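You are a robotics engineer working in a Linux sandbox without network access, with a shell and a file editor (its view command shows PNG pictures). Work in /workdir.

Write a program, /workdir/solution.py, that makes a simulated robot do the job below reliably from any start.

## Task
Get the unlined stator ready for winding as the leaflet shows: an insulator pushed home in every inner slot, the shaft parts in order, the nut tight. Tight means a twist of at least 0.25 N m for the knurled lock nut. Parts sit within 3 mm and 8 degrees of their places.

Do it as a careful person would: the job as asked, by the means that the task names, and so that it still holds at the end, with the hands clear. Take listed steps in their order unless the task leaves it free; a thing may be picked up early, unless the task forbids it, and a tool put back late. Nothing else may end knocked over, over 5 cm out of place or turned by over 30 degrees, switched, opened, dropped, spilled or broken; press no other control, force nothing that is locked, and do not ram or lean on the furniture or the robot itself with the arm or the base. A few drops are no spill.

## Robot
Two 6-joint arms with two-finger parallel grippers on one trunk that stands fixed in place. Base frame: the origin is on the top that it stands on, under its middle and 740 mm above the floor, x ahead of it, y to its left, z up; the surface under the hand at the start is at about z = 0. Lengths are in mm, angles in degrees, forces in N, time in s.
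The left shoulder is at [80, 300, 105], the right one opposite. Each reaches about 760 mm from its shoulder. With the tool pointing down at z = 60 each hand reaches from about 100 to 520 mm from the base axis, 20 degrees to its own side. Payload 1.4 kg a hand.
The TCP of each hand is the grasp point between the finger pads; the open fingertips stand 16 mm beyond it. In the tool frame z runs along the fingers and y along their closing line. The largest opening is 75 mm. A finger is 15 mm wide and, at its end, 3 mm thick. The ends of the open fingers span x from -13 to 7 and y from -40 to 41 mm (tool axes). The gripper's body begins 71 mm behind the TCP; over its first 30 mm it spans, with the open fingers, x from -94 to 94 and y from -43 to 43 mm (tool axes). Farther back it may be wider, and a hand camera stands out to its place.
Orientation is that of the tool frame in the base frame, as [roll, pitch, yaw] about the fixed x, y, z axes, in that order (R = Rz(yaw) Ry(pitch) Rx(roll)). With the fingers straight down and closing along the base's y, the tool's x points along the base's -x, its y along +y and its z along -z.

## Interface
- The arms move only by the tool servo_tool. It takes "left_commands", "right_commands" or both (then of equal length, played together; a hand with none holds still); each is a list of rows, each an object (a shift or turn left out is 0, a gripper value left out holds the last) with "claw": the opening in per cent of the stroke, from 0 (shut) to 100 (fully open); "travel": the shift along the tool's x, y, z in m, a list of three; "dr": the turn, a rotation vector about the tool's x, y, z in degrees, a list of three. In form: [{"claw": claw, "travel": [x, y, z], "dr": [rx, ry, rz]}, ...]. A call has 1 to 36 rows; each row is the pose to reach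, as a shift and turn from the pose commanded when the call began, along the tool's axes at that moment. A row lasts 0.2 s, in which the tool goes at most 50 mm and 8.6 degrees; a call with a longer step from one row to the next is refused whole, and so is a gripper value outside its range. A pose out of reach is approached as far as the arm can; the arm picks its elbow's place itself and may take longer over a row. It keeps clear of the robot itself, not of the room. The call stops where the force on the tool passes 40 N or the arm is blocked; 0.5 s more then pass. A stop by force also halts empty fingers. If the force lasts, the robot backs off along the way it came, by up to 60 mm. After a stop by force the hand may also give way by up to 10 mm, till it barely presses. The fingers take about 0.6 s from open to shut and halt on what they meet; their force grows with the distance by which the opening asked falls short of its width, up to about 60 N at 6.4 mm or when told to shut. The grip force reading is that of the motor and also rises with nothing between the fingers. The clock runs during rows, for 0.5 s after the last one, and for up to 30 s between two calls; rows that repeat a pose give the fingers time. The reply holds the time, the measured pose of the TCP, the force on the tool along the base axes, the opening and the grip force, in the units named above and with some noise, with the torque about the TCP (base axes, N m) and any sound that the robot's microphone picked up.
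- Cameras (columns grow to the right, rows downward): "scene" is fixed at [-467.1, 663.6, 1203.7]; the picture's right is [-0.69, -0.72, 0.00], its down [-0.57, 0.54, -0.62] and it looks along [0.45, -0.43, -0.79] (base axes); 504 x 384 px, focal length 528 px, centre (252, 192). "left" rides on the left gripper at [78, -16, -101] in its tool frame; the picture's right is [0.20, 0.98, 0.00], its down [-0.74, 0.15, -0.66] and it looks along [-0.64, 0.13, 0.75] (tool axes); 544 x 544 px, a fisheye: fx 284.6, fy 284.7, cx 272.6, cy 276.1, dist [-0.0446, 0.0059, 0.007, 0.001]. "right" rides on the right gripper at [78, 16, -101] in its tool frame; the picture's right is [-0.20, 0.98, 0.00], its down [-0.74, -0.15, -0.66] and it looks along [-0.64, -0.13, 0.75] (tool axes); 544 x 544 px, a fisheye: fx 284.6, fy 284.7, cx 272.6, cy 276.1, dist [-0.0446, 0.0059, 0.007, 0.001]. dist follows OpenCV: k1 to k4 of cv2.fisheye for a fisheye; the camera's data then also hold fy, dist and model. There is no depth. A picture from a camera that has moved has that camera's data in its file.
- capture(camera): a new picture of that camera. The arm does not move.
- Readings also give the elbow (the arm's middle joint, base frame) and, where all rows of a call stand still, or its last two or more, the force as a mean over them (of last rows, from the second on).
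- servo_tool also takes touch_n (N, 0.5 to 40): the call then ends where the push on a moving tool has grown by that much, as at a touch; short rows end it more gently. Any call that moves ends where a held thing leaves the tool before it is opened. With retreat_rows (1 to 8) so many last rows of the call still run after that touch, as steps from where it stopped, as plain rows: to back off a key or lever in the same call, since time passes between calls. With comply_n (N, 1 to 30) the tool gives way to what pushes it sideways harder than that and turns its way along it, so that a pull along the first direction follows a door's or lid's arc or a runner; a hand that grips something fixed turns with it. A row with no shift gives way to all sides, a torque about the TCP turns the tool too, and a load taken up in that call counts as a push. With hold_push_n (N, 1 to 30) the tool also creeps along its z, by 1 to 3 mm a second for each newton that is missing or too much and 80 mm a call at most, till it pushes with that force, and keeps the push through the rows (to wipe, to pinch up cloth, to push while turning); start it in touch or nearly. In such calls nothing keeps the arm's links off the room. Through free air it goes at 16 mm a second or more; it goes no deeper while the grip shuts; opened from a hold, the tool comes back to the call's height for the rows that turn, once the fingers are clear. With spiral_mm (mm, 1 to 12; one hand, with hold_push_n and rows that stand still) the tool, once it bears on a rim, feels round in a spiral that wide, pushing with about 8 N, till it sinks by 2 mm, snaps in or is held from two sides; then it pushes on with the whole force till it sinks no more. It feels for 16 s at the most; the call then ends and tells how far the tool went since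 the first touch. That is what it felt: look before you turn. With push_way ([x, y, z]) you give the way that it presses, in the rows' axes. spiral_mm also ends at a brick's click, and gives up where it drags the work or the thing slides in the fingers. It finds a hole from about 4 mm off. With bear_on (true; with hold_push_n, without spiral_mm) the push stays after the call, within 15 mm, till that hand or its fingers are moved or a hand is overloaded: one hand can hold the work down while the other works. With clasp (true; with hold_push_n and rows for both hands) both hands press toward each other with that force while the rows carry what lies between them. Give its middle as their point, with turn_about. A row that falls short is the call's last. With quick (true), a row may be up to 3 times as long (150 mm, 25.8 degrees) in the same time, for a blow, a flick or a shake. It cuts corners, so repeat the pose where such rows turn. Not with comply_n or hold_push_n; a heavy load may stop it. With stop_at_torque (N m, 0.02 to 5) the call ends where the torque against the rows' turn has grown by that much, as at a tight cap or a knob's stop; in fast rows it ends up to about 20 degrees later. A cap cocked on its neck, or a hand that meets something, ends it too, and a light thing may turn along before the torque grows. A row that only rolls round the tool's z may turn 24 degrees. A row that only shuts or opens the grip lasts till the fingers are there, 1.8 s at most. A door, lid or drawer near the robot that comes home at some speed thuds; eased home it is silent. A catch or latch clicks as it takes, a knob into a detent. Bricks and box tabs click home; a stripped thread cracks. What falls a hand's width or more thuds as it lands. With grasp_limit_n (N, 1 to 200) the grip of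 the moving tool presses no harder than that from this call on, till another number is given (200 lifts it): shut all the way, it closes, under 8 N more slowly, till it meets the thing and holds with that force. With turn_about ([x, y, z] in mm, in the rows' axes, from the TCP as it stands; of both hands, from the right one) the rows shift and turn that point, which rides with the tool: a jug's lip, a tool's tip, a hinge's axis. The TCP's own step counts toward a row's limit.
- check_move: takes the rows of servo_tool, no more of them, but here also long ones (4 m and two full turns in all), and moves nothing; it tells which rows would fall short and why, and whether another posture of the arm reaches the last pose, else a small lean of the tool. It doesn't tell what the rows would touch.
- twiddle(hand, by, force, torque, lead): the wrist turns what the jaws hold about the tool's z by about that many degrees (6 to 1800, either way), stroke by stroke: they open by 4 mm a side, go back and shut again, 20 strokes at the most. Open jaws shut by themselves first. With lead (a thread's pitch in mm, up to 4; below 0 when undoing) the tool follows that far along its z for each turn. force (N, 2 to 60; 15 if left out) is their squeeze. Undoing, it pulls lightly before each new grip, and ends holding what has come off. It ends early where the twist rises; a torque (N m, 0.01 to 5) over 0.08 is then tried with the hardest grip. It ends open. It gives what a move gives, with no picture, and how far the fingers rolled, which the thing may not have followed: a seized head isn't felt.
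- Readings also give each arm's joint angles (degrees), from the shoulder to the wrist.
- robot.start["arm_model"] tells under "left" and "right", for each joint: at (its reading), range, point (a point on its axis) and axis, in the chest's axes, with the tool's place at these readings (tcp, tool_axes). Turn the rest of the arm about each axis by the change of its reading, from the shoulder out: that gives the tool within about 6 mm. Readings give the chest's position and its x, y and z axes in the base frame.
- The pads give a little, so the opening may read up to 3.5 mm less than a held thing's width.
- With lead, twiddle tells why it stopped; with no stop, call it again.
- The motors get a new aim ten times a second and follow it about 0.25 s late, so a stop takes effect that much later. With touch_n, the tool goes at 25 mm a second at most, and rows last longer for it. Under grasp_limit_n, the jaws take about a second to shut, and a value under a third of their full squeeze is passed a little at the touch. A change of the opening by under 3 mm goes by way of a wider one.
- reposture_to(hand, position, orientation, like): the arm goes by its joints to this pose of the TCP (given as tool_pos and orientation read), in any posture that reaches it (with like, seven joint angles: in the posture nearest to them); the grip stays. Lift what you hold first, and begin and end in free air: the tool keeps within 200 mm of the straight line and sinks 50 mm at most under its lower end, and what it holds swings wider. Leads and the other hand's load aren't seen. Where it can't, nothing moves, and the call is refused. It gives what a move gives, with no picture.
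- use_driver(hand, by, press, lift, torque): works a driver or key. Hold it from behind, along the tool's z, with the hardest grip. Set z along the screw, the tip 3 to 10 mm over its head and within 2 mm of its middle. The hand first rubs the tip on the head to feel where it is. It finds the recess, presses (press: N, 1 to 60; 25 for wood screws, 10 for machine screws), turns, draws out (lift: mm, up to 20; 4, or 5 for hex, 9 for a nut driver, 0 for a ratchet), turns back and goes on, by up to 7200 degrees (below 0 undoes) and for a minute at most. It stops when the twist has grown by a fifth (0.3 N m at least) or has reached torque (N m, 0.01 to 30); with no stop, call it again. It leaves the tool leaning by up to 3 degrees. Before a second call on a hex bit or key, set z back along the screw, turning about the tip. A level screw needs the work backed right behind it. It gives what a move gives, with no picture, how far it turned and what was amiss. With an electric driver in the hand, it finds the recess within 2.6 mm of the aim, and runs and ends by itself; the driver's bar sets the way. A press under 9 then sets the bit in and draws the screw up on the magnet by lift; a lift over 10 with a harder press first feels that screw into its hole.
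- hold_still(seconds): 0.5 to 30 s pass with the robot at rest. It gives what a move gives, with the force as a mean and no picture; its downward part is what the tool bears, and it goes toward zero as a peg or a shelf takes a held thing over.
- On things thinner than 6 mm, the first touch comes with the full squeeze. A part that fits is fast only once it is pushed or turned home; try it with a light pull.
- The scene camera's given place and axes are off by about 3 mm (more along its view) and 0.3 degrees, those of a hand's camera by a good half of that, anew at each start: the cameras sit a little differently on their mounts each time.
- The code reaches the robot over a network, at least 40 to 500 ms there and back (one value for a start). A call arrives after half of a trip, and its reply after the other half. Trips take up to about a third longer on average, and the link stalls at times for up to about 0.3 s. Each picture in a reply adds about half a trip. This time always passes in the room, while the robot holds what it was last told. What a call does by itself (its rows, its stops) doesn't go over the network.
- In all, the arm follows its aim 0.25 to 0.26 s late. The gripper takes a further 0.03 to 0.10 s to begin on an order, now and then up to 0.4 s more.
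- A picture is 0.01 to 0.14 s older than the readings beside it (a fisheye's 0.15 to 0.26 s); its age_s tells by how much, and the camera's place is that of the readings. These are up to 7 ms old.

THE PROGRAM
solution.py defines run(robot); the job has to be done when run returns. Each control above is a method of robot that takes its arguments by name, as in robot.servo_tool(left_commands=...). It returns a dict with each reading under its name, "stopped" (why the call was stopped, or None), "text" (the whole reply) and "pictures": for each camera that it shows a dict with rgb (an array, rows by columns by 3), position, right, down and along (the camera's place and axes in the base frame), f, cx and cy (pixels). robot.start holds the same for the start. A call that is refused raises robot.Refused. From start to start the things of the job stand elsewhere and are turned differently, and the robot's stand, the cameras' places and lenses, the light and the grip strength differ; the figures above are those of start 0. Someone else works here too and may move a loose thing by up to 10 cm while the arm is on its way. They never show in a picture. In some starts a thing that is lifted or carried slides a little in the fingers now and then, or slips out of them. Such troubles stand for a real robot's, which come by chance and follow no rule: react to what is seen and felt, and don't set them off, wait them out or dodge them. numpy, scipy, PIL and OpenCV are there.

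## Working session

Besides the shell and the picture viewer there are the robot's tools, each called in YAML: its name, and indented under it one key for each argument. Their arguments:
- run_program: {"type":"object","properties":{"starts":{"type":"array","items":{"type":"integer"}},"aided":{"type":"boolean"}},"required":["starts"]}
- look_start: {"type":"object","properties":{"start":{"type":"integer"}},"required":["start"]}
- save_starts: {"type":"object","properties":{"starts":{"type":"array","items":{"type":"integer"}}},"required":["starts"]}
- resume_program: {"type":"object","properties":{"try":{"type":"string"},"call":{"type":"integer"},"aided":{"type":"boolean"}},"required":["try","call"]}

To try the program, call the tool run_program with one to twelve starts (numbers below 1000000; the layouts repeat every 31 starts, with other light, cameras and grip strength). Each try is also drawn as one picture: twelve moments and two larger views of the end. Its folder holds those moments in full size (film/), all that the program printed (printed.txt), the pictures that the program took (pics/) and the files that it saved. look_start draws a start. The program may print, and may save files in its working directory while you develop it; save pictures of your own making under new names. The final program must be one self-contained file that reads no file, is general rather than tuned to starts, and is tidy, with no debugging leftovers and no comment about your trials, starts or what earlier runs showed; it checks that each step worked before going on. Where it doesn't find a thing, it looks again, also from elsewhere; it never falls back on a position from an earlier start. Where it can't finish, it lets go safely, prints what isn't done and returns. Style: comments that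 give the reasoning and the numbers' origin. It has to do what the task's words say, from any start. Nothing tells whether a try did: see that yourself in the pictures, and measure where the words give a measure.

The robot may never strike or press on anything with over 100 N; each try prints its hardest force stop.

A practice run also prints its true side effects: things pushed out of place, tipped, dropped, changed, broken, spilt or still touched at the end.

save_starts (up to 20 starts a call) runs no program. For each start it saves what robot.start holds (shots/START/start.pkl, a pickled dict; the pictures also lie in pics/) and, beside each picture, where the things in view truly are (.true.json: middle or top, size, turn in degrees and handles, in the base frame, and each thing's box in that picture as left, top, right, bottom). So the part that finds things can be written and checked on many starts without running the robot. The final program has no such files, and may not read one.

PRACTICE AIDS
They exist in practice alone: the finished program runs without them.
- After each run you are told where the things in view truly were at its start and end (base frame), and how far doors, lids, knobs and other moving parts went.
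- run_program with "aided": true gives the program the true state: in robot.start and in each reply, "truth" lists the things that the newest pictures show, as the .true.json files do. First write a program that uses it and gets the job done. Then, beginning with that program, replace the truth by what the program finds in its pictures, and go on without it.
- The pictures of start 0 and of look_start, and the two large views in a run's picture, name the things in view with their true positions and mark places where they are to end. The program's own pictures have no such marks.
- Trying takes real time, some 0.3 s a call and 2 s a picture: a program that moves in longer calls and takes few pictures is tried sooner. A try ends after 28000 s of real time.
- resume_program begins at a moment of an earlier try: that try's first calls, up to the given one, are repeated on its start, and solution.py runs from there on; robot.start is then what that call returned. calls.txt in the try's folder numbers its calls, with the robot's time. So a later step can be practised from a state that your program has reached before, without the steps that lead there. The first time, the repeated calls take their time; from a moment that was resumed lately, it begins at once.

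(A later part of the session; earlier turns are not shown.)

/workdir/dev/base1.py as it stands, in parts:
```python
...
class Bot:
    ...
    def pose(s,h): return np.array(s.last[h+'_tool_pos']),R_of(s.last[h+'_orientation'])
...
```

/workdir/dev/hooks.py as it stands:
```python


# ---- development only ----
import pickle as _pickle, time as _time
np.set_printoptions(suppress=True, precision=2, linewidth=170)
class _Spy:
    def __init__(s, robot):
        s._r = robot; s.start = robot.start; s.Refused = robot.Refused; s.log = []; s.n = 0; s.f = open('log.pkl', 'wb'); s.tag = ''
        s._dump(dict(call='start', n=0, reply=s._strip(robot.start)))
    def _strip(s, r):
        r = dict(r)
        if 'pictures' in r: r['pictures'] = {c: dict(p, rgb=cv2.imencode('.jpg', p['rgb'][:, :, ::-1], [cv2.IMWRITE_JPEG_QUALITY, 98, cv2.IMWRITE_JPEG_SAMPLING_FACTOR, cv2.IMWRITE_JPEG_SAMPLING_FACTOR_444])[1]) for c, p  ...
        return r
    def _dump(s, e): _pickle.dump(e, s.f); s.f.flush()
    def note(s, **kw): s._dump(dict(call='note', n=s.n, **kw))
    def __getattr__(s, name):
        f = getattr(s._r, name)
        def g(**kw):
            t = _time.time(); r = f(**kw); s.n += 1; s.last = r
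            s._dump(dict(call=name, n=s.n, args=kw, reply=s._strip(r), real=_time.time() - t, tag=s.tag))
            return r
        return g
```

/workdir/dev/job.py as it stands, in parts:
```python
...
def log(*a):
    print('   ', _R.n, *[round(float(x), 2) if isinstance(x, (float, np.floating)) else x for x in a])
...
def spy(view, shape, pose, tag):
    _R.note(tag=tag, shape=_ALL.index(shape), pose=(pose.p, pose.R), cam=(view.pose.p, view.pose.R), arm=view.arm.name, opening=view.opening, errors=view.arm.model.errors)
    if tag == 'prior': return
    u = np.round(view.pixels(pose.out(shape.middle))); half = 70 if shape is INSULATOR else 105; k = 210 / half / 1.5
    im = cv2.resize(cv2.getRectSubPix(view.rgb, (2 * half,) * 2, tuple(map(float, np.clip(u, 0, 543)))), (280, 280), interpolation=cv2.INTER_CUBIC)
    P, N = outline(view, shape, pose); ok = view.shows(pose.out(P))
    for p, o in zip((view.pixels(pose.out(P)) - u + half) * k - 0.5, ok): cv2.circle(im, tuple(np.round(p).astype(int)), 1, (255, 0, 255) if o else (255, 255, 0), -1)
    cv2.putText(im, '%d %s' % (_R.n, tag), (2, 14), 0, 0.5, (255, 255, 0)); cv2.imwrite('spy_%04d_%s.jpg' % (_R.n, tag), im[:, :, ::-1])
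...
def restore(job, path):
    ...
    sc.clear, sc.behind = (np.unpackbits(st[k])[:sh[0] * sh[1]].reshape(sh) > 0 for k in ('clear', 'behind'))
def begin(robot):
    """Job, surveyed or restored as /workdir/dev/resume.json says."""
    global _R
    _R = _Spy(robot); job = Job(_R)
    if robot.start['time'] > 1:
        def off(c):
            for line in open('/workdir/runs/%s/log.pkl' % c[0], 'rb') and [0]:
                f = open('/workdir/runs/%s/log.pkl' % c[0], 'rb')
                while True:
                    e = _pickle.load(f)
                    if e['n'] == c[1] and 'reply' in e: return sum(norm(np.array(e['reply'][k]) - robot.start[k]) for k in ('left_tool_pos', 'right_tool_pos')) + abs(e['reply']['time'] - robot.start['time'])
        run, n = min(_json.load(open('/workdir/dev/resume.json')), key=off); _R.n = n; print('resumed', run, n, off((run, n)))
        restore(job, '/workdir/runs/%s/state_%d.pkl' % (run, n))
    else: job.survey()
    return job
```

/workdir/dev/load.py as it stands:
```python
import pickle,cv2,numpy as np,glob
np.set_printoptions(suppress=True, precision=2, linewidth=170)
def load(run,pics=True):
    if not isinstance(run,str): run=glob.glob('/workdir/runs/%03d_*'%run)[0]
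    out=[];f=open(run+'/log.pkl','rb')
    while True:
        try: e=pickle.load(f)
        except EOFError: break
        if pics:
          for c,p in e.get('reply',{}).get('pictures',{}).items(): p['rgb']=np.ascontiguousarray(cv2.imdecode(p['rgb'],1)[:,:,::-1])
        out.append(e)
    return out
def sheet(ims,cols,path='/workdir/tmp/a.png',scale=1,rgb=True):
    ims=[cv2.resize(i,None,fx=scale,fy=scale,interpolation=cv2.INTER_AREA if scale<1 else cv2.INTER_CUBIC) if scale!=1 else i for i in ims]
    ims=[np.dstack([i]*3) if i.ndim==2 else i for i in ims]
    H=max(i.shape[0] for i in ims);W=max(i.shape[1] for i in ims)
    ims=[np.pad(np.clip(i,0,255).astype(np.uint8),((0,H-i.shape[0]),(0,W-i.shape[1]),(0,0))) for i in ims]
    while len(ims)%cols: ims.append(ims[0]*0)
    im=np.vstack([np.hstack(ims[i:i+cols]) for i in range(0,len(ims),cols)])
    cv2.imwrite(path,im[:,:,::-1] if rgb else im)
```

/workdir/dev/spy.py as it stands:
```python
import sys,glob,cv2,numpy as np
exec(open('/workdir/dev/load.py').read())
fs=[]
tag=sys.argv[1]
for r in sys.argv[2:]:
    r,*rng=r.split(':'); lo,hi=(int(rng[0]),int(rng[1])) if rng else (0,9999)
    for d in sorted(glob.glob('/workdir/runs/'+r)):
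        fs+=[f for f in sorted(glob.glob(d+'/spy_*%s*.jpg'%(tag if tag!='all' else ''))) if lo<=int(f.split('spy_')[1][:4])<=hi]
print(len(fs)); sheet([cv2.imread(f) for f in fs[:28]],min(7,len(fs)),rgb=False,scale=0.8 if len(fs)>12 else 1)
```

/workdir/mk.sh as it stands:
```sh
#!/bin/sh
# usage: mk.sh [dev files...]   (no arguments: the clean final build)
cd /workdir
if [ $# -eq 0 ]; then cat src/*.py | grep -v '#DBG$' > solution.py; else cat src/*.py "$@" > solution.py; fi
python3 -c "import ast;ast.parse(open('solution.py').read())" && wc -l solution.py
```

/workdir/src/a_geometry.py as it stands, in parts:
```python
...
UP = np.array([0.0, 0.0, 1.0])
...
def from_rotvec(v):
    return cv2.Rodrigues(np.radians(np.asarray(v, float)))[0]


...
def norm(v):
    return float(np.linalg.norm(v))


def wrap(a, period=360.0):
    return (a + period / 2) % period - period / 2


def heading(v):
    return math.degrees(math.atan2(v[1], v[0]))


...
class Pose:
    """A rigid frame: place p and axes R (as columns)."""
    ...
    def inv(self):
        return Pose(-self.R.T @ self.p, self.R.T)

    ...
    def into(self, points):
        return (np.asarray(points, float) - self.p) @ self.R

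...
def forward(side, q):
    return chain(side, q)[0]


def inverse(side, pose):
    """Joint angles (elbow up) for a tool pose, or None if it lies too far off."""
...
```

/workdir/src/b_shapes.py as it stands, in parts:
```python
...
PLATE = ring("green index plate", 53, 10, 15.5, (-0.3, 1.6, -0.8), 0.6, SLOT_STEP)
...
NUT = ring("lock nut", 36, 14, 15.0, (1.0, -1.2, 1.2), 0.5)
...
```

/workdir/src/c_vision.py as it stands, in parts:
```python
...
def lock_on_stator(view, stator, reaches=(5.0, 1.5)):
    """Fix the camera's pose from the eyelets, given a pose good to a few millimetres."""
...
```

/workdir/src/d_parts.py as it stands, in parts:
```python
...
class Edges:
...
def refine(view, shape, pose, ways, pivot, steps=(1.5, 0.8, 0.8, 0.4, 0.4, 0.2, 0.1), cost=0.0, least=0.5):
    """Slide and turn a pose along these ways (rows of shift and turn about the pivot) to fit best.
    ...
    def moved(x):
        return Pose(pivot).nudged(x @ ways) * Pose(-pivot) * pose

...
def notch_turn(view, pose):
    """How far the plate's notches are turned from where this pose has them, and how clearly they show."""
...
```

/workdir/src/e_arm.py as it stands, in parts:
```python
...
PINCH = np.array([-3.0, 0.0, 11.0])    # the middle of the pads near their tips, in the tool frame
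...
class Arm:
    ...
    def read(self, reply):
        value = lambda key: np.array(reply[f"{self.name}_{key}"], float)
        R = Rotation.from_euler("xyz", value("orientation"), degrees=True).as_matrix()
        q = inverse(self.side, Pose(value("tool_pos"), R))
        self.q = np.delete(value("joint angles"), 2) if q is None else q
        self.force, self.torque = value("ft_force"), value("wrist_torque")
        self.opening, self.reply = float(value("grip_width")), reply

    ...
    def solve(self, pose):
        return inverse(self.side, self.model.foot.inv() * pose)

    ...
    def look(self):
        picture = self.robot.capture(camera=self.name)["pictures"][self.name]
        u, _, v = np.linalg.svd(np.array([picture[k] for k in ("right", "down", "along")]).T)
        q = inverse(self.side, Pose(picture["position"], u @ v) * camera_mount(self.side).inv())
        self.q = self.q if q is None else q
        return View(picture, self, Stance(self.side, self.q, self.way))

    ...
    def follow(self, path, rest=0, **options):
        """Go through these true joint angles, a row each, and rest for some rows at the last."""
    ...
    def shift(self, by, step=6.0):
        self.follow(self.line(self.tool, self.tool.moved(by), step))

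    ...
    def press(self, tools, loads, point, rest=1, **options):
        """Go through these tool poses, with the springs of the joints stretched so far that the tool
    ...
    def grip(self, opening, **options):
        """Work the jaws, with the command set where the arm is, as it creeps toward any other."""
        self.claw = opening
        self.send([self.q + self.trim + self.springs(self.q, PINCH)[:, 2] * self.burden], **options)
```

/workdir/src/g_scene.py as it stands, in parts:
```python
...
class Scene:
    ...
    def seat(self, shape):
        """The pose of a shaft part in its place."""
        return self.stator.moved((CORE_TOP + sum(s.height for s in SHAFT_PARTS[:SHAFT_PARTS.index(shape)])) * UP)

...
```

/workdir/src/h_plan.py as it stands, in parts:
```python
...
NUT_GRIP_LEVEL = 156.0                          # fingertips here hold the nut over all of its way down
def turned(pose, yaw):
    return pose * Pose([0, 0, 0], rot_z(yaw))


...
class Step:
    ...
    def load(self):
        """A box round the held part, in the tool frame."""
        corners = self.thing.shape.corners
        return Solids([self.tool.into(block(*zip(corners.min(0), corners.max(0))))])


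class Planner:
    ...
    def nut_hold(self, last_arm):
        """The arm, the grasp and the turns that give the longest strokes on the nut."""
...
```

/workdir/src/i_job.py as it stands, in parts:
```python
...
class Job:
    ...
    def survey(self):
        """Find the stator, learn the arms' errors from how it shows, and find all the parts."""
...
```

```bash
cd /workdir && cut -c1-200 runs/019_start0/printed.txt | head -48; python3 dev/spy.py nut '019_*'
```

```text
resumed 017_start0 198 0.473083835272877
STEP n=198 t=369 lock nut [ 436.8 -233.1    7. ] up right yaw 0 lean 28 -> None
    201 match 0.79
    201 close look True [-0.6  0.3  0.   0.   0.   0. ]
    203 settle 0.93 [ 0.   0.1  0.1 -0.3  0.2  0.3] [0. 0. 0. 0. 0. 0.]
    204 width 35.1 36.0
    207 lock 11 [-0.1  0.1  0.1]
    207 prior [ 0.3  0.  -0.7  0.1 -0.1 -0. ]
    207 in hand 0.82 [ 0.7  0.2  0.   0.1 -0.3 -0. ]
first -252.21436146061157 -348.2143614606116
    209 settle 2.54 [ 0.  -0.4  0.1  0.2 -0.1 -0.3] [ 0.   0.   0.  -0.1  0.   0.1]
    210 settle 2.44 [-0.  -0.7  0.7 -0.4 -0.2 -0.2] [ 0.  -0.2  0.   0.  -0.  -0.2]
    211 settle 2.03 [ 0.   0.2 -0.7  0.8 -0.  -0.2] [ 0.  -0.6  0.5 -0.2 -0.2 -0.3]
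    212 settle 2.48 [-0.1 -0.2 -0.2  0.3 -0.3 -0.3] [ 0.  -0.5  0.   0.3 -0.2 -0.4]
    213 settle 2.8 [ 0.1  0.4 -0.3 -0.3  0.3  0.7] [-0.  -0.6 -0.1  0.4 -0.4 -0.6]
    214 on [-1.6 -2.6  0.2 -0.2  0.3 59.9] []
    215 turned [ 0.8  0.1 -0.6 -0.  -0.2 12.3] []
    216 NUT first True 0.79 [  0.3  -0.  163.2] plate (-0.8591272680959754, np.float64(0.3552435109132683)) [] [-142.0, 39.0]
    217 pulled [ 1.6  0.4  0.3  0.2 -0.3 11.9] []
left 19.999999999999993 34.77124565310609 -121.22875434689391
    223 lock 9 [0.1 0.1 0.2]
    224 settle 2.47 [ 0.1  0.1 -0.2  0.7  0.4  0. ] [ 0.1 -0.2 -0.1 -0.7 -0.3  0.2]
    225 settle 1.59 [ 0.   0.2 -0.1  0.4  0.2  0.1] [ 0.1 -0.2 -0.2 -0.3 -0.   0.3]
    226 NUT start True 0.71 [  0.3  -0.3 163.3] plate (-0.12988806956505514, np.float64(0.47362869056636986)) [] [-142.0, 39.0]
    229 stroke 0 156.0 back [ 0.6 -2.7  0.5] end [ 1.3  0.4 -0.4] short 0.2 lag6 -0.31 [-0.09, -0.26, 0.06] 35.7 []
    233 stroke 1 312.0 back [ 0.5 -2.8  0.8] end [ 1.7  0.1 -0.5] short 0.38 lag6 -0.56 [0.02, -0.23, 0.05] 34.1 []
    235 NUT 312.0 True 0.75 [  0.2   0.5 162.5] plate (0.5774601846380563, np.float64(0.5644655452356783)) [] [-142.0, 39.0]
    238 stroke 2 468.0 back [ 0.5 -3.2  1.4] end [ 0.8 -0.1  0.1] short 0.78 lag6 -0.84 [-0.02, 0.09, 0.06] 35.2 []
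    242 stroke 3 624.0 back [ 0.  -1.8  0.6] end [ 1.4  0.3 -0.3] short 0.57 lag6 -0.58 [0.11, -0.06, 0.06] 35.8 []
    244 NUT 624.0 True 0.77 [ -0.6  -0.9 160.3] plate (0.5862259978303046, np.float64(0.5373755090458379)) [] [-142.0, 39.0]
    247 stroke 4 780.0 back [ 0.6 -2.7  1.4] end [1.4 0.3 0.7] short 0.47 lag6 -0.47 [-0.05, -0.09, 0.08] 34.3 []
    251 stroke 5 936.0 back [ 0.2 -2.6  1.3] end [1.3 0.  0.4] short 0.39 lag6 -0.63 [-0.01, -0.11, 0.06] 35.1 []
    253 NUT 936.0 True 0.77 [ -0.2  -0.1 159.4] plate (0.4078808904188744, np.float64(0.5017546001121634)) [] [-142.0, 39.0]
    256 stroke 6 1092.0 back [ 0.1 -2.8  0.6] end [ 1.5  0.6 -0.3] short 0.28 lag6 -0.38 [0.06, -0.15, 0.06] 35.7 []
    260 stroke 7 1248.0 back [ 0.1 -2.8  1.5] end [ 1.4 -0.1  0.2] short 0.59 lag6 -0.66 [0.02, -0.12, 0.03] 34.7 []
    262 NUT 1248.0 True 0.76 [ -0.2  -0.3 157.9] plate (0.23766157505321123, np.float64(0.49189980568838926)) [] [-142.0, 39.0]
    265 stroke 8 1404.0 back [ 0.8 -2.1  1.6] end [1.7 0.5 0.8] short 0.36 lag6 -0.43 [0.03, -0.19, 0.05] 33.9 []
    269 stroke 9 1560.0 back [-0.1 -2.7  1.2] end [1.6 0.4 0.1] short 0.45 lag6 -0.57 [0.1, -0.02, 0.05] 35.3 []
    271 NUT 1560.0 True 0.77 [ -0.5  -0.7 156.5] plate (0.3345912825416533, np.float64(0.5081453715726916)) [] [-142.0, 39.0]
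    274 stroke 10 1716.0 back [-0.1 -2.2  0.8] end [ 1.3  0.2 -0.6] short 0.83 lag6 -0.9 [0.18, 0.06, 0.08] 35.7 []
    278 stroke 11 1872.0 back [ 0.2 -1.8  0.7] end [ 1.1 -0.2 -0.3] short 0.49 lag6 -0.62 [0.19, 0.02, 0.06] 34.1 []
    280 NUT 1872.0 True 0.74 [ -0.5  -0.7 155. ] plate (0.6795499651089362, np.float64(0.5071105675821054)) [] [-142.0, 39.0]
    283 stroke 12 2028.0 back [ 0.7 -2.9  1.2] end [1.9 1.1 0. ] short 0.73 lag6 -0.75 [0.06, -0.1, 0.08] 34.0 []
    287 stroke 13 2184.0 back [-0.1 -2.5  1.4] end [ 1.4  1.1 -0.3] short 1.57 lag6 -1.78 [0.0, -0.06, 0.23] 34.0 []
    289 NUT 2184.0 True 0.74 [  0.1   0.7 154.8] plate (0.215332171129642, np.float64(0.4226101309196574)) [] [-144.0, 37.0]
Traceback (most recent call last):
9
```

View /workdir/tmp/a.png

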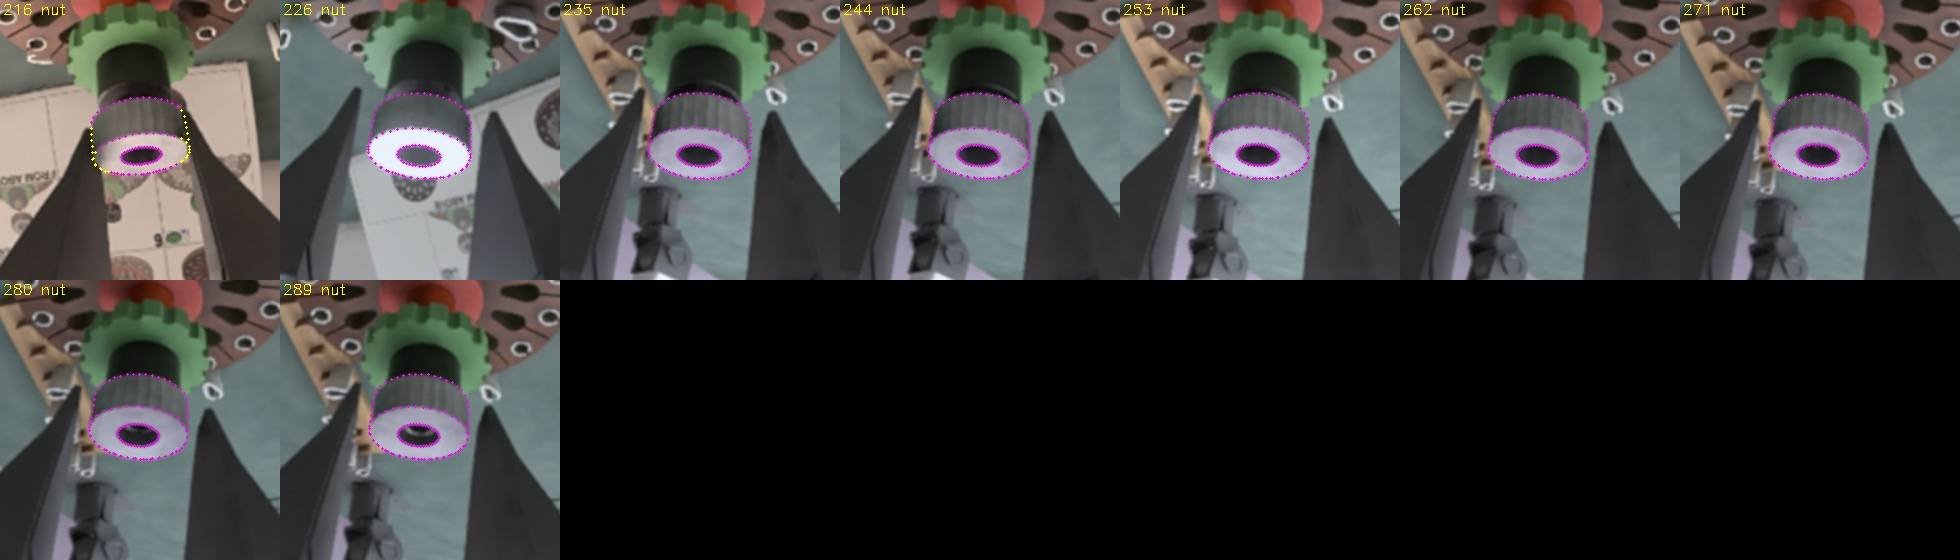

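```bash
cd /workdir && python3 - <<'EOF'
s=open('dev/job.py').read()
i=s.index('def begin(')
s=s[:i]+'''def _entries(run):
    f = open('/workdir/runs/%s/log.pkl' % run, 'rb')
    while True:
        try: yield _pickle.load(f)
        except EOFError: return
def begin(robot):
    """Job, surveyed or restored as /workdir/dev/resume.json says: [[run, call], ...]."""
    global _R
    _R = _Spy(robot); job = Job(_R)
    if robot.start['time'] > 1:
        def off(c):
            e = next(e for e in _entries(c[0]) if e['n'] == c[1] and 'reply' in e) if c[1] > min(e['n'] for e in _entries(c[0]) if e['call'] != 'start') else None
            return 50 if e is None else sum(norm(np.array(e['reply'][k]) - robot.start[k]) for k in ('left_tool_pos', 'right_tool_pos')) + abs(e['reply']['time'] - robot.start['time'])
        run, n = min(_json.load(open('/workdir/dev/resume.json')), key=off); _R.n = n; print('resumed', run, n, off((run, n)))
        m = max(k for k in (int(f[6:-4]) for f in _os.listdir('/workdir/runs/' + run) if f.startswith('state_')) if k <= n)
        restore(job, '/workdir/runs/%s/state_%d.pkl' % (run, m))
        for e in _entries(run):
            if e['call'] == 'servo_tool' and m < e['n'] <= n:
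                for a in job.arms:
                    rows = e['args'].get(a.name + '_commands')
                    if rows:
                        a.command = inverse(a.side, forward(a.side, a.command) * Pose(np.array(rows[-1]['travel']) * 1000, from_rotvec(rows[-1]['dr']))); a.claw = rows[-1]['claw'] * 0.75; job.arm = a
    else: job.survey()
    return job
'''
open('dev/job.py','w').write(s)
EOF
cat > dev/r2.py <<'EOF'
def heard(): return [l for l in _R.last['text'].split('\n') if not l.startswith(('left', 'right', 'chest', 'time'))]
def measure(self, tag):
    v = self.arm.look(); own = v.pose; ok = lock_on_stator(v, self.scene.stator); T = own * v.pose.inv() * self.scene.stator
    m, p = max((refine(v, NUT, self.scene.stator.moved(z * UP), np.array([[0, 0, 1., 0, 0, 0], [.3, 0, 0, 0, 0, 0], [0, .3, 0, 0, 0, 0]]), np.zeros(3), least=0.2) for z in (155, 158, 161, 164)), key=lambda f: f[0])
    log('NUT', tag, ok, m, p.p - self.scene.stator.p, 'plate', *notch_turn(v, self.scene.seat(PLATE)), 'stator', T.p - self.scene.stator.p, heading(T.R[:, 0]), [t['yaw'] for t in _R.last['truth'] if t['centre'][2] == 73]); spy(v, NUT, p, 'nut')
def run(robot):
    job = self = begin(robot); arm = job.arm; arm.trim = np.array([0.1, -0.2, -0.2, -0.3, 0, 0.3])
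    arm, tool, turns = self.planner.nut_hold(arm); print(arm.name, turns[0], turns[-1])
    base = self.scene.stator.moved(NUT_GRIP_LEVEL * UP); at = lambda t: turned(base, t) * tool
    def yaw(): return heading((base.inv() * arm.tool * tool.inv()).R[:, 0])
    now = len(turns) // 3
    arm.follow([arm.solve(at(t)) for t in turns[:now - 1:-1]], 3); measure(self, 'before')
    arm.grip(0, grasp_limit_n=60); y0 = yaw()
    for down, torques in ((1, (0.3, 0.4, 0.5, 0.5, 0.6, 0.6)), (12, (0.5, 0.6, 0.7, 0.7, 0.9, 0.9, 1.2, 1.2, 1.6))):
      for torque in torques:
        y = yaw(); arm.press([at(y)] * 2, [np.r_[-down * UP, -torque * s * UP] for s in (0.5, 1)], tool.into([0, 0, 5]), 2)
        log('down', down, 'torque', torque, 'moved', wrap(y0 - yaw()), 'lag', (arm.command - arm.q), arm.torque.tolist(), heard())
        if torque in (0.4, 0.6, 0.7, 0.9, 1.2, 1.6): measure(self, 'torque')
    arm.press([at(yaw())], [0 * UP], PINCH); arm.grip(48); arm.shift(30 * UP); measure(self, 'end')
EOF
echo '[["019_start0",289]]' > dev/resume.json; ./mk.sh dev/hooks.py dev/job.py dev/r2.py; ls runs/019_start0 | grep state
```

```text
1922 solution.py
state_198.pkl
```

resume_program:
  try: "019_start0"
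  call: 289
  aided: true

```text
start 0: the program crashed; ended at 636 s after 0 calls; force stops 0; side effects: none; picture: runs/020_start0/film.png
truly, at the start (base frame, mm): slot insulator middle [141.0, 460.0, 16.0], turned 78.0 degrees; slot insulator middle [182.0, 381.0, 16.0], turned -119.0 degrees; slot insulator middle [305.0, 354.0, 16.0], turned 147.0 degrees; slot insulator middle [238.0, 327.0, 28.0], turned -4.0 degrees; slot insulator middle [322.0, 295.0, 16.0], turned -4.0 degrees; slot insulator middle [234.0, 259.0, 28.0], turned -4.0 degrees; slot insulator middle [399.0, 237.0, 16.0], turned -169.0 degrees; slot insulator middle [396.0, 28.0, 16.0], turned 84.0 degrees; slot insulator middle [289.0, -61.0, 16.0], turned -75.0 degrees; slot insulator middle [164.0, -15.0, 28.0], turned 163.0 degrees; slot insulator middle [140.0, -52.0, 28.0], turned -11.0 degrees; slot insulator middle [134.0, -86.0, 28.0], turned -11.0 degrees; slot insulator middle [104.0, -146.0, 28.0], turned -13.0 degrees; slot insulator middle [106.0, -186.0, 16.0], turned -143.0 degrees; red hub guard middle [338.0, 477.0, 6.0], turned -139.0 degrees; brass shaft spacer middle [351.0, 247.0, 17.0], turned 120.0 degrees
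truly, at the end (base frame, mm): slot insulator middle [248.0, 63.0, 73.0], turned -144.0 degrees; slot insulator middle [182.0, 381.0, 16.0], turned -119.0 degrees; slot insulator middle [305.0, 354.0, 16.0], turned 147.0 degrees; slot insulator middle [238.0, 327.0, 28.0], turned -4.0 degrees; slot insulator middle [322.0, 117.0, 73.0], turned 37.0 degrees; slot insulator middle [234.0, 259.0, 28.0], turned -4.0 degrees; slot insulator middle [399.0, 237.0, 16.0], turned -169.0 degrees; slot insulator middle [396.0, 28.0, 16.0], turned 84.0 degrees; slot insulator middle [289.0, -61.0, 16.0], turned -75.0 degrees; slot insulator middle [164.0, -15.0, 28.0], turned 163.0 degrees; slot insulator middle [140.0, -52.0, 28.0], turned -11.0 degrees; slot insulator middle [134.0, -86.0, 28.0], turned -11.0 degrees; slot insulator middle [104.0, -146.0, 28.0], turned -13.0 degrees; slot insulator middle [106.0, -186.0, 16.0], turned -143.0 degrees; red hub guard middle [285.0, 90.0, 84.0], turned 169.0 degrees; brass shaft spacer middle [285.0, 90.0, 107.0], turned 39.0 degrees
Traceback (most recent call last):
  File "solution.py", line 1910, in run
    job = self = begin(robot); arm = job.arm; arm.trim = np.array([0.1, -0.2, -0.2, -0.3, 0, 0.3])
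                 ~~~~~^^^^^^^
  File "solution.py", line 1893, in begin
    run, n = min(_json.load(open('/workdir/dev/resume.json')), key=off); _R.n = n; print('resumed', run, n, off((run, n)))
             ~~~^^^^^^^^^^^^^^^^^^^^^^^^^^^^^^^^^^^^^^^^^^^^^^^^^^^^^^^
  File "solution.py", line 1892, in off
    return 50 if e is None else sum(norm(np.array(e['reply'][k]) - robot.start[k]) for k in ('left_tool_pos', 'right_tool_pos')) + abs(e['reply']['time'] - robot.start['time'])
                                ~~~^^^^^^^^^^^^^^^^^^^^^^^^^^^^^^^^^^^^^^^^^^^^^^^^^^^^^^^^^^^^^^^^^^^^^^^^^^^^^^^^^^^^^^^^^^^^^
  File "solution.py", line 1892, in <genexpr>
    return 50 if e is None else sum(norm(np.array(e['reply'][k]) - robot.start[k]) for k in ('left_tool_pos', 'right_tool_pos')) + abs(e['reply']['time'] - robot.start['time'])
                                                  ~~~~~~~~~~^^^
KeyError: 'left_tool_pos'
```

```bash
cd /workdir && ls && wc -l src/*.py dev/*.py && cat mk.sh && cat dev/job.py dev/r2.py dev/r1.py dev/resume.json
```

```text
dev
mk.sh
pics
runs
shots
solution.py
src
start0
tmp
   159 src/a_geometry.py
   121 src/b_shapes.py
   169 src/c_vision.py
   155 src/d_parts.py
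   212 src/e_arm.py
    46 src/f_calibrate.py
   297 src/g_scene.py
   326 src/h_plan.py
   337 src/i_job.py
    31 dev/base0.py
    82 dev/base1.py
    80 dev/common.py
    16 dev/exp1.py
    20 dev/exp2.py
    28 dev/exp3.py
    16 dev/exp4.py
    13 dev/exp5.py
    17 dev/exp6.py
    20 dev/exp7.py
    34 dev/exp8.py
    30 dev/exp9.py
    22 dev/hooks.py
    59 dev/job.py
    20 dev/load.py
    59 dev/off.py
    15 dev/r1.py
    19 dev/r2.py
     9 dev/spy.py
    27 dev/vis0.py
  2439 total
#!/bin/sh
# usage: mk.sh [dev files...]   (no arguments: the clean final build)
cd /workdir
if [ $# -eq 0 ]; then cat src/*.py | grep -v '#DBG$' > solution.py; else cat src/*.py "$@" > solution.py; fi
python3 -c "import ast;ast.parse(open('solution.py').read())" && wc -l solution.py
# ---- dev harness for the job ----
import json as _json, os as _os
np.set_printoptions(suppress=True, precision=1, linewidth=200)
_R = None; _shots = []
_ALL = SHAFT_PARTS + [INSULATOR]
def log(*a):
    print('   ', _R.n, *[round(float(x), 2) if isinstance(x, (float, np.floating)) else x for x in a])
def log_step(job, st):
    R = st.grasp.tool.R; tg = st.target
    print('STEP n=%d t=%.0f' % (_R.n, job.arm.reply['time']), st.thing.shape.name, st.thing.middle, 'up' if st.thing.upright else 'lying', st.arm.name,
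          'yaw %d lean %d' % (heading(-R[:, 0]), round(math.degrees(math.acos(-R[2, 2])))), '->', ('bench', tg.p, 'up' if tg.R[2, 2] > .9 else 'lying') if isinstance(tg, Pose) else tg)
def spy(view, shape, pose, tag):
    _R.note(tag=tag, shape=_ALL.index(shape), pose=(pose.p, pose.R), cam=(view.pose.p, view.pose.R), arm=view.arm.name, opening=view.opening, errors=view.arm.model.errors)
    if tag == 'prior': return
    u = np.round(view.pixels(pose.out(shape.middle))); half = 70 if shape is INSULATOR else 105; k = 210 / half / 1.5
    im = cv2.resize(cv2.getRectSubPix(view.rgb, (2 * half,) * 2, tuple(map(float, np.clip(u, 0, 543)))), (280, 280), interpolation=cv2.INTER_CUBIC)
    P, N = outline(view, shape, pose); ok = view.shows(pose.out(P))
    for p, o in zip((view.pixels(pose.out(P)) - u + half) * k - 0.5, ok): cv2.circle(im, tuple(np.round(p).astype(int)), 1, (255, 0, 255) if o else (255, 255, 0), -1)
    cv2.putText(im, '%d %s' % (_R.n, tag), (2, 14), 0, 0.5, (255, 255, 0)); cv2.imwrite('spy_%04d_%s.jpg' % (_R.n, tag), im[:, :, ::-1])
def _P(p): return (p.p, p.R)
def checkpoint(job):
    sc = job.scene
    st = dict(arms={a.name: (a.model.errors, a.command, a.trim, a.way, a.claw, a.adrift, a.doubt) for a in job.arms}, arm=job.arm.name, stator=_P(sc.stator),
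              things=[(_ALL.index(t.shape), _P(t.pose), t.floor, t.failures) for t in sc.things], lined=sc.lined, stack=[_ALL.index(s) for s in sc.stack],
              clear=np.packbits(sc.clear), behind=np.packbits(sc.behind), racks=[_P(r) for r in sc.racks], boards=sc.boards)
    _pickle.dump(st, open('state_%d.pkl' % _R.n, 'wb'))
def restore(job, path):
    st = _pickle.load(open(path, 'rb')); job.arms = [a for a in job.arms if a.name in st['arms']]
    for a in job.arms:
        e, a.command, a.trim, a.way, a.claw, a.adrift, a.doubt = st['arms'][a.name]; a.model = ArmModel(a.side, e)
        if a.name == st['arm']: job.arm = a
    sc = job.scene = Scene(Pose(*st['stator'])); job.planner = Planner(sc, job.arms); sh = MAP.shape[:2]
    for i, p, f, n in st['things']: sc.things.append(Thing(_ALL[i], Pose(*p), f)); sc.things[-1].failures = n
    sc.lined, sc.stack, sc.racks, sc.boards = set(st['lined']), [_ALL[i] for i in st['stack']], [Pose(*r) for r in st['racks']], st['boards']
    sc.clear, sc.behind = (np.unpackbits(st[k])[:sh[0] * sh[1]].reshape(sh) > 0 for k in ('clear', 'behind'))
def _entries(run):
    f = open('/workdir/runs/%s/log.pkl' % run, 'rb')
    while True:
        try: yield _pickle.load(f)
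        except EOFError: return
def begin(robot):
    """Job, surveyed or restored as /workdir/dev/resume.json says: [[run, call], ...]."""
    global _R
    _R = _Spy(robot); job = Job(_R)
    if robot.start['time'] > 1:
        def off(c):
            e = next(e for e in _entries(c[0]) if e['n'] == c[1] and 'reply' in e) if c[1] > min(e['n'] for e in _entries(c[0]) if e['call'] != 'start') else None
            return 50 if e is None else sum(norm(np.array(e['reply'][k]) - robot.start[k]) for k in ('left_tool_pos', 'right_tool_pos')) + abs(e['reply']['time'] - robot.start['time'])
        run, n = min(_json.load(open('/workdir/dev/resume.json')), key=off); _R.n = n; print('resumed', run, n, off((run, n)))
        m = max(k for k in (int(f[6:-4]) for f in _os.listdir('/workdir/runs/' + run) if f.startswith('state_')) if k <= n)
        restore(job, '/workdir/runs/%s/state_%d.pkl' % (run, m))
        for e in _entries(run):
            if e['call'] == 'servo_tool' and m < e['n'] <= n:
                for a in job.arms:
                    rows = e['args'].get(a.name + '_commands')
                    if rows:
                        a.command = inverse(a.side, forward(a.side, a.command) * Pose(np.array(rows[-1]['travel']) * 1000, from_rotvec(rows[-1]['dr']))); a.claw = rows[-1]['claw'] * 0.75; job.arm = a
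    else: job.survey()
    return job
def heard(): return [l for l in _R.last['text'].split('\n') if not l.startswith(('left', 'right', 'chest', 'time'))]
def measure(self, tag):
    v = self.arm.look(); own = v.pose; ok = lock_on_stator(v, self.scene.stator); T = own * v.pose.inv() * self.scene.stator
    m, p = max((refine(v, NUT, self.scene.stator.moved(z * UP), np.array([[0, 0, 1., 0, 0, 0], [.3, 0, 0, 0, 0, 0], [0, .3, 0, 0, 0, 0]]), np.zeros(3), least=0.2) for z in (155, 158, 161, 164)), key=lambda f: f[0])
    log('NUT', tag, ok, m, p.p - self.scene.stator.p, 'plate', *notch_turn(v, self.scene.seat(PLATE)), 'stator', T.p - self.scene.stator.p, heading(T.R[:, 0]), [t['yaw'] for t in _R.last['truth'] if t['centre'][2] == 73]); spy(v, NUT, p, 'nut')
def run(robot):
    job = self = begin(robot); arm = job.arm; arm.trim = np.array([0.1, -0.2, -0.2, -0.3, 0, 0.3])
    arm, tool, turns = self.planner.nut_hold(arm); print(arm.name, turns[0], turns[-1])
    base = self.scene.stator.moved(NUT_GRIP_LEVEL * UP); at = lambda t: turned(base, t) * tool
    def yaw(): return heading((base.inv() * arm.tool * tool.inv()).R[:, 0])
    now = len(turns) // 3
    arm.follow([arm.solve(at(t)) for t in turns[:now - 1:-1]], 3); measure(self, 'before')
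    arm.grip(0, grasp_limit_n=60); y0 = yaw()
    for down, torques in ((1, (0.3, 0.4, 0.5, 0.5, 0.6, 0.6)), (12, (0.5, 0.6, 0.7, 0.7, 0.9, 0.9, 1.2, 1.2, 1.6))):
      for torque in torques:
        y = yaw(); arm.press([at(y)] * 2, [np.r_[-down * UP, -torque * s * UP] for s in (0.5, 1)], tool.into([0, 0, 5]), 2)
        log('down', down, 'torque', torque, 'moved', wrap(y0 - yaw()), 'lag', (arm.command - arm.q), arm.torque.tolist(), heard())
        if torque in (0.4, 0.6, 0.7, 0.9, 1.2, 1.6): measure(self, 'torque')
    arm.press([at(yaw())], [0 * UP], PINCH); arm.grip(48); arm.shift(30 * UP); measure(self, 'end')
def attempt(job, shape):
    for i in range(3):
        try: job.advance(shape); 
        except Mishap as m: print('MISHAP', m); job.recover()
        if job.held is None: return
    raise SystemExit
def run(robot):
    job = begin(robot)
    try:
        for i in range(2 if job.scene.stator.p[1] > 50 else 6): attempt(job, INSULATOR)
        for shape in SHAFT_PARTS:
            for i in range(4):
                if job.done(shape): break
                attempt(job, shape)
    except SystemExit: pass
[["019_start0",289]]
```

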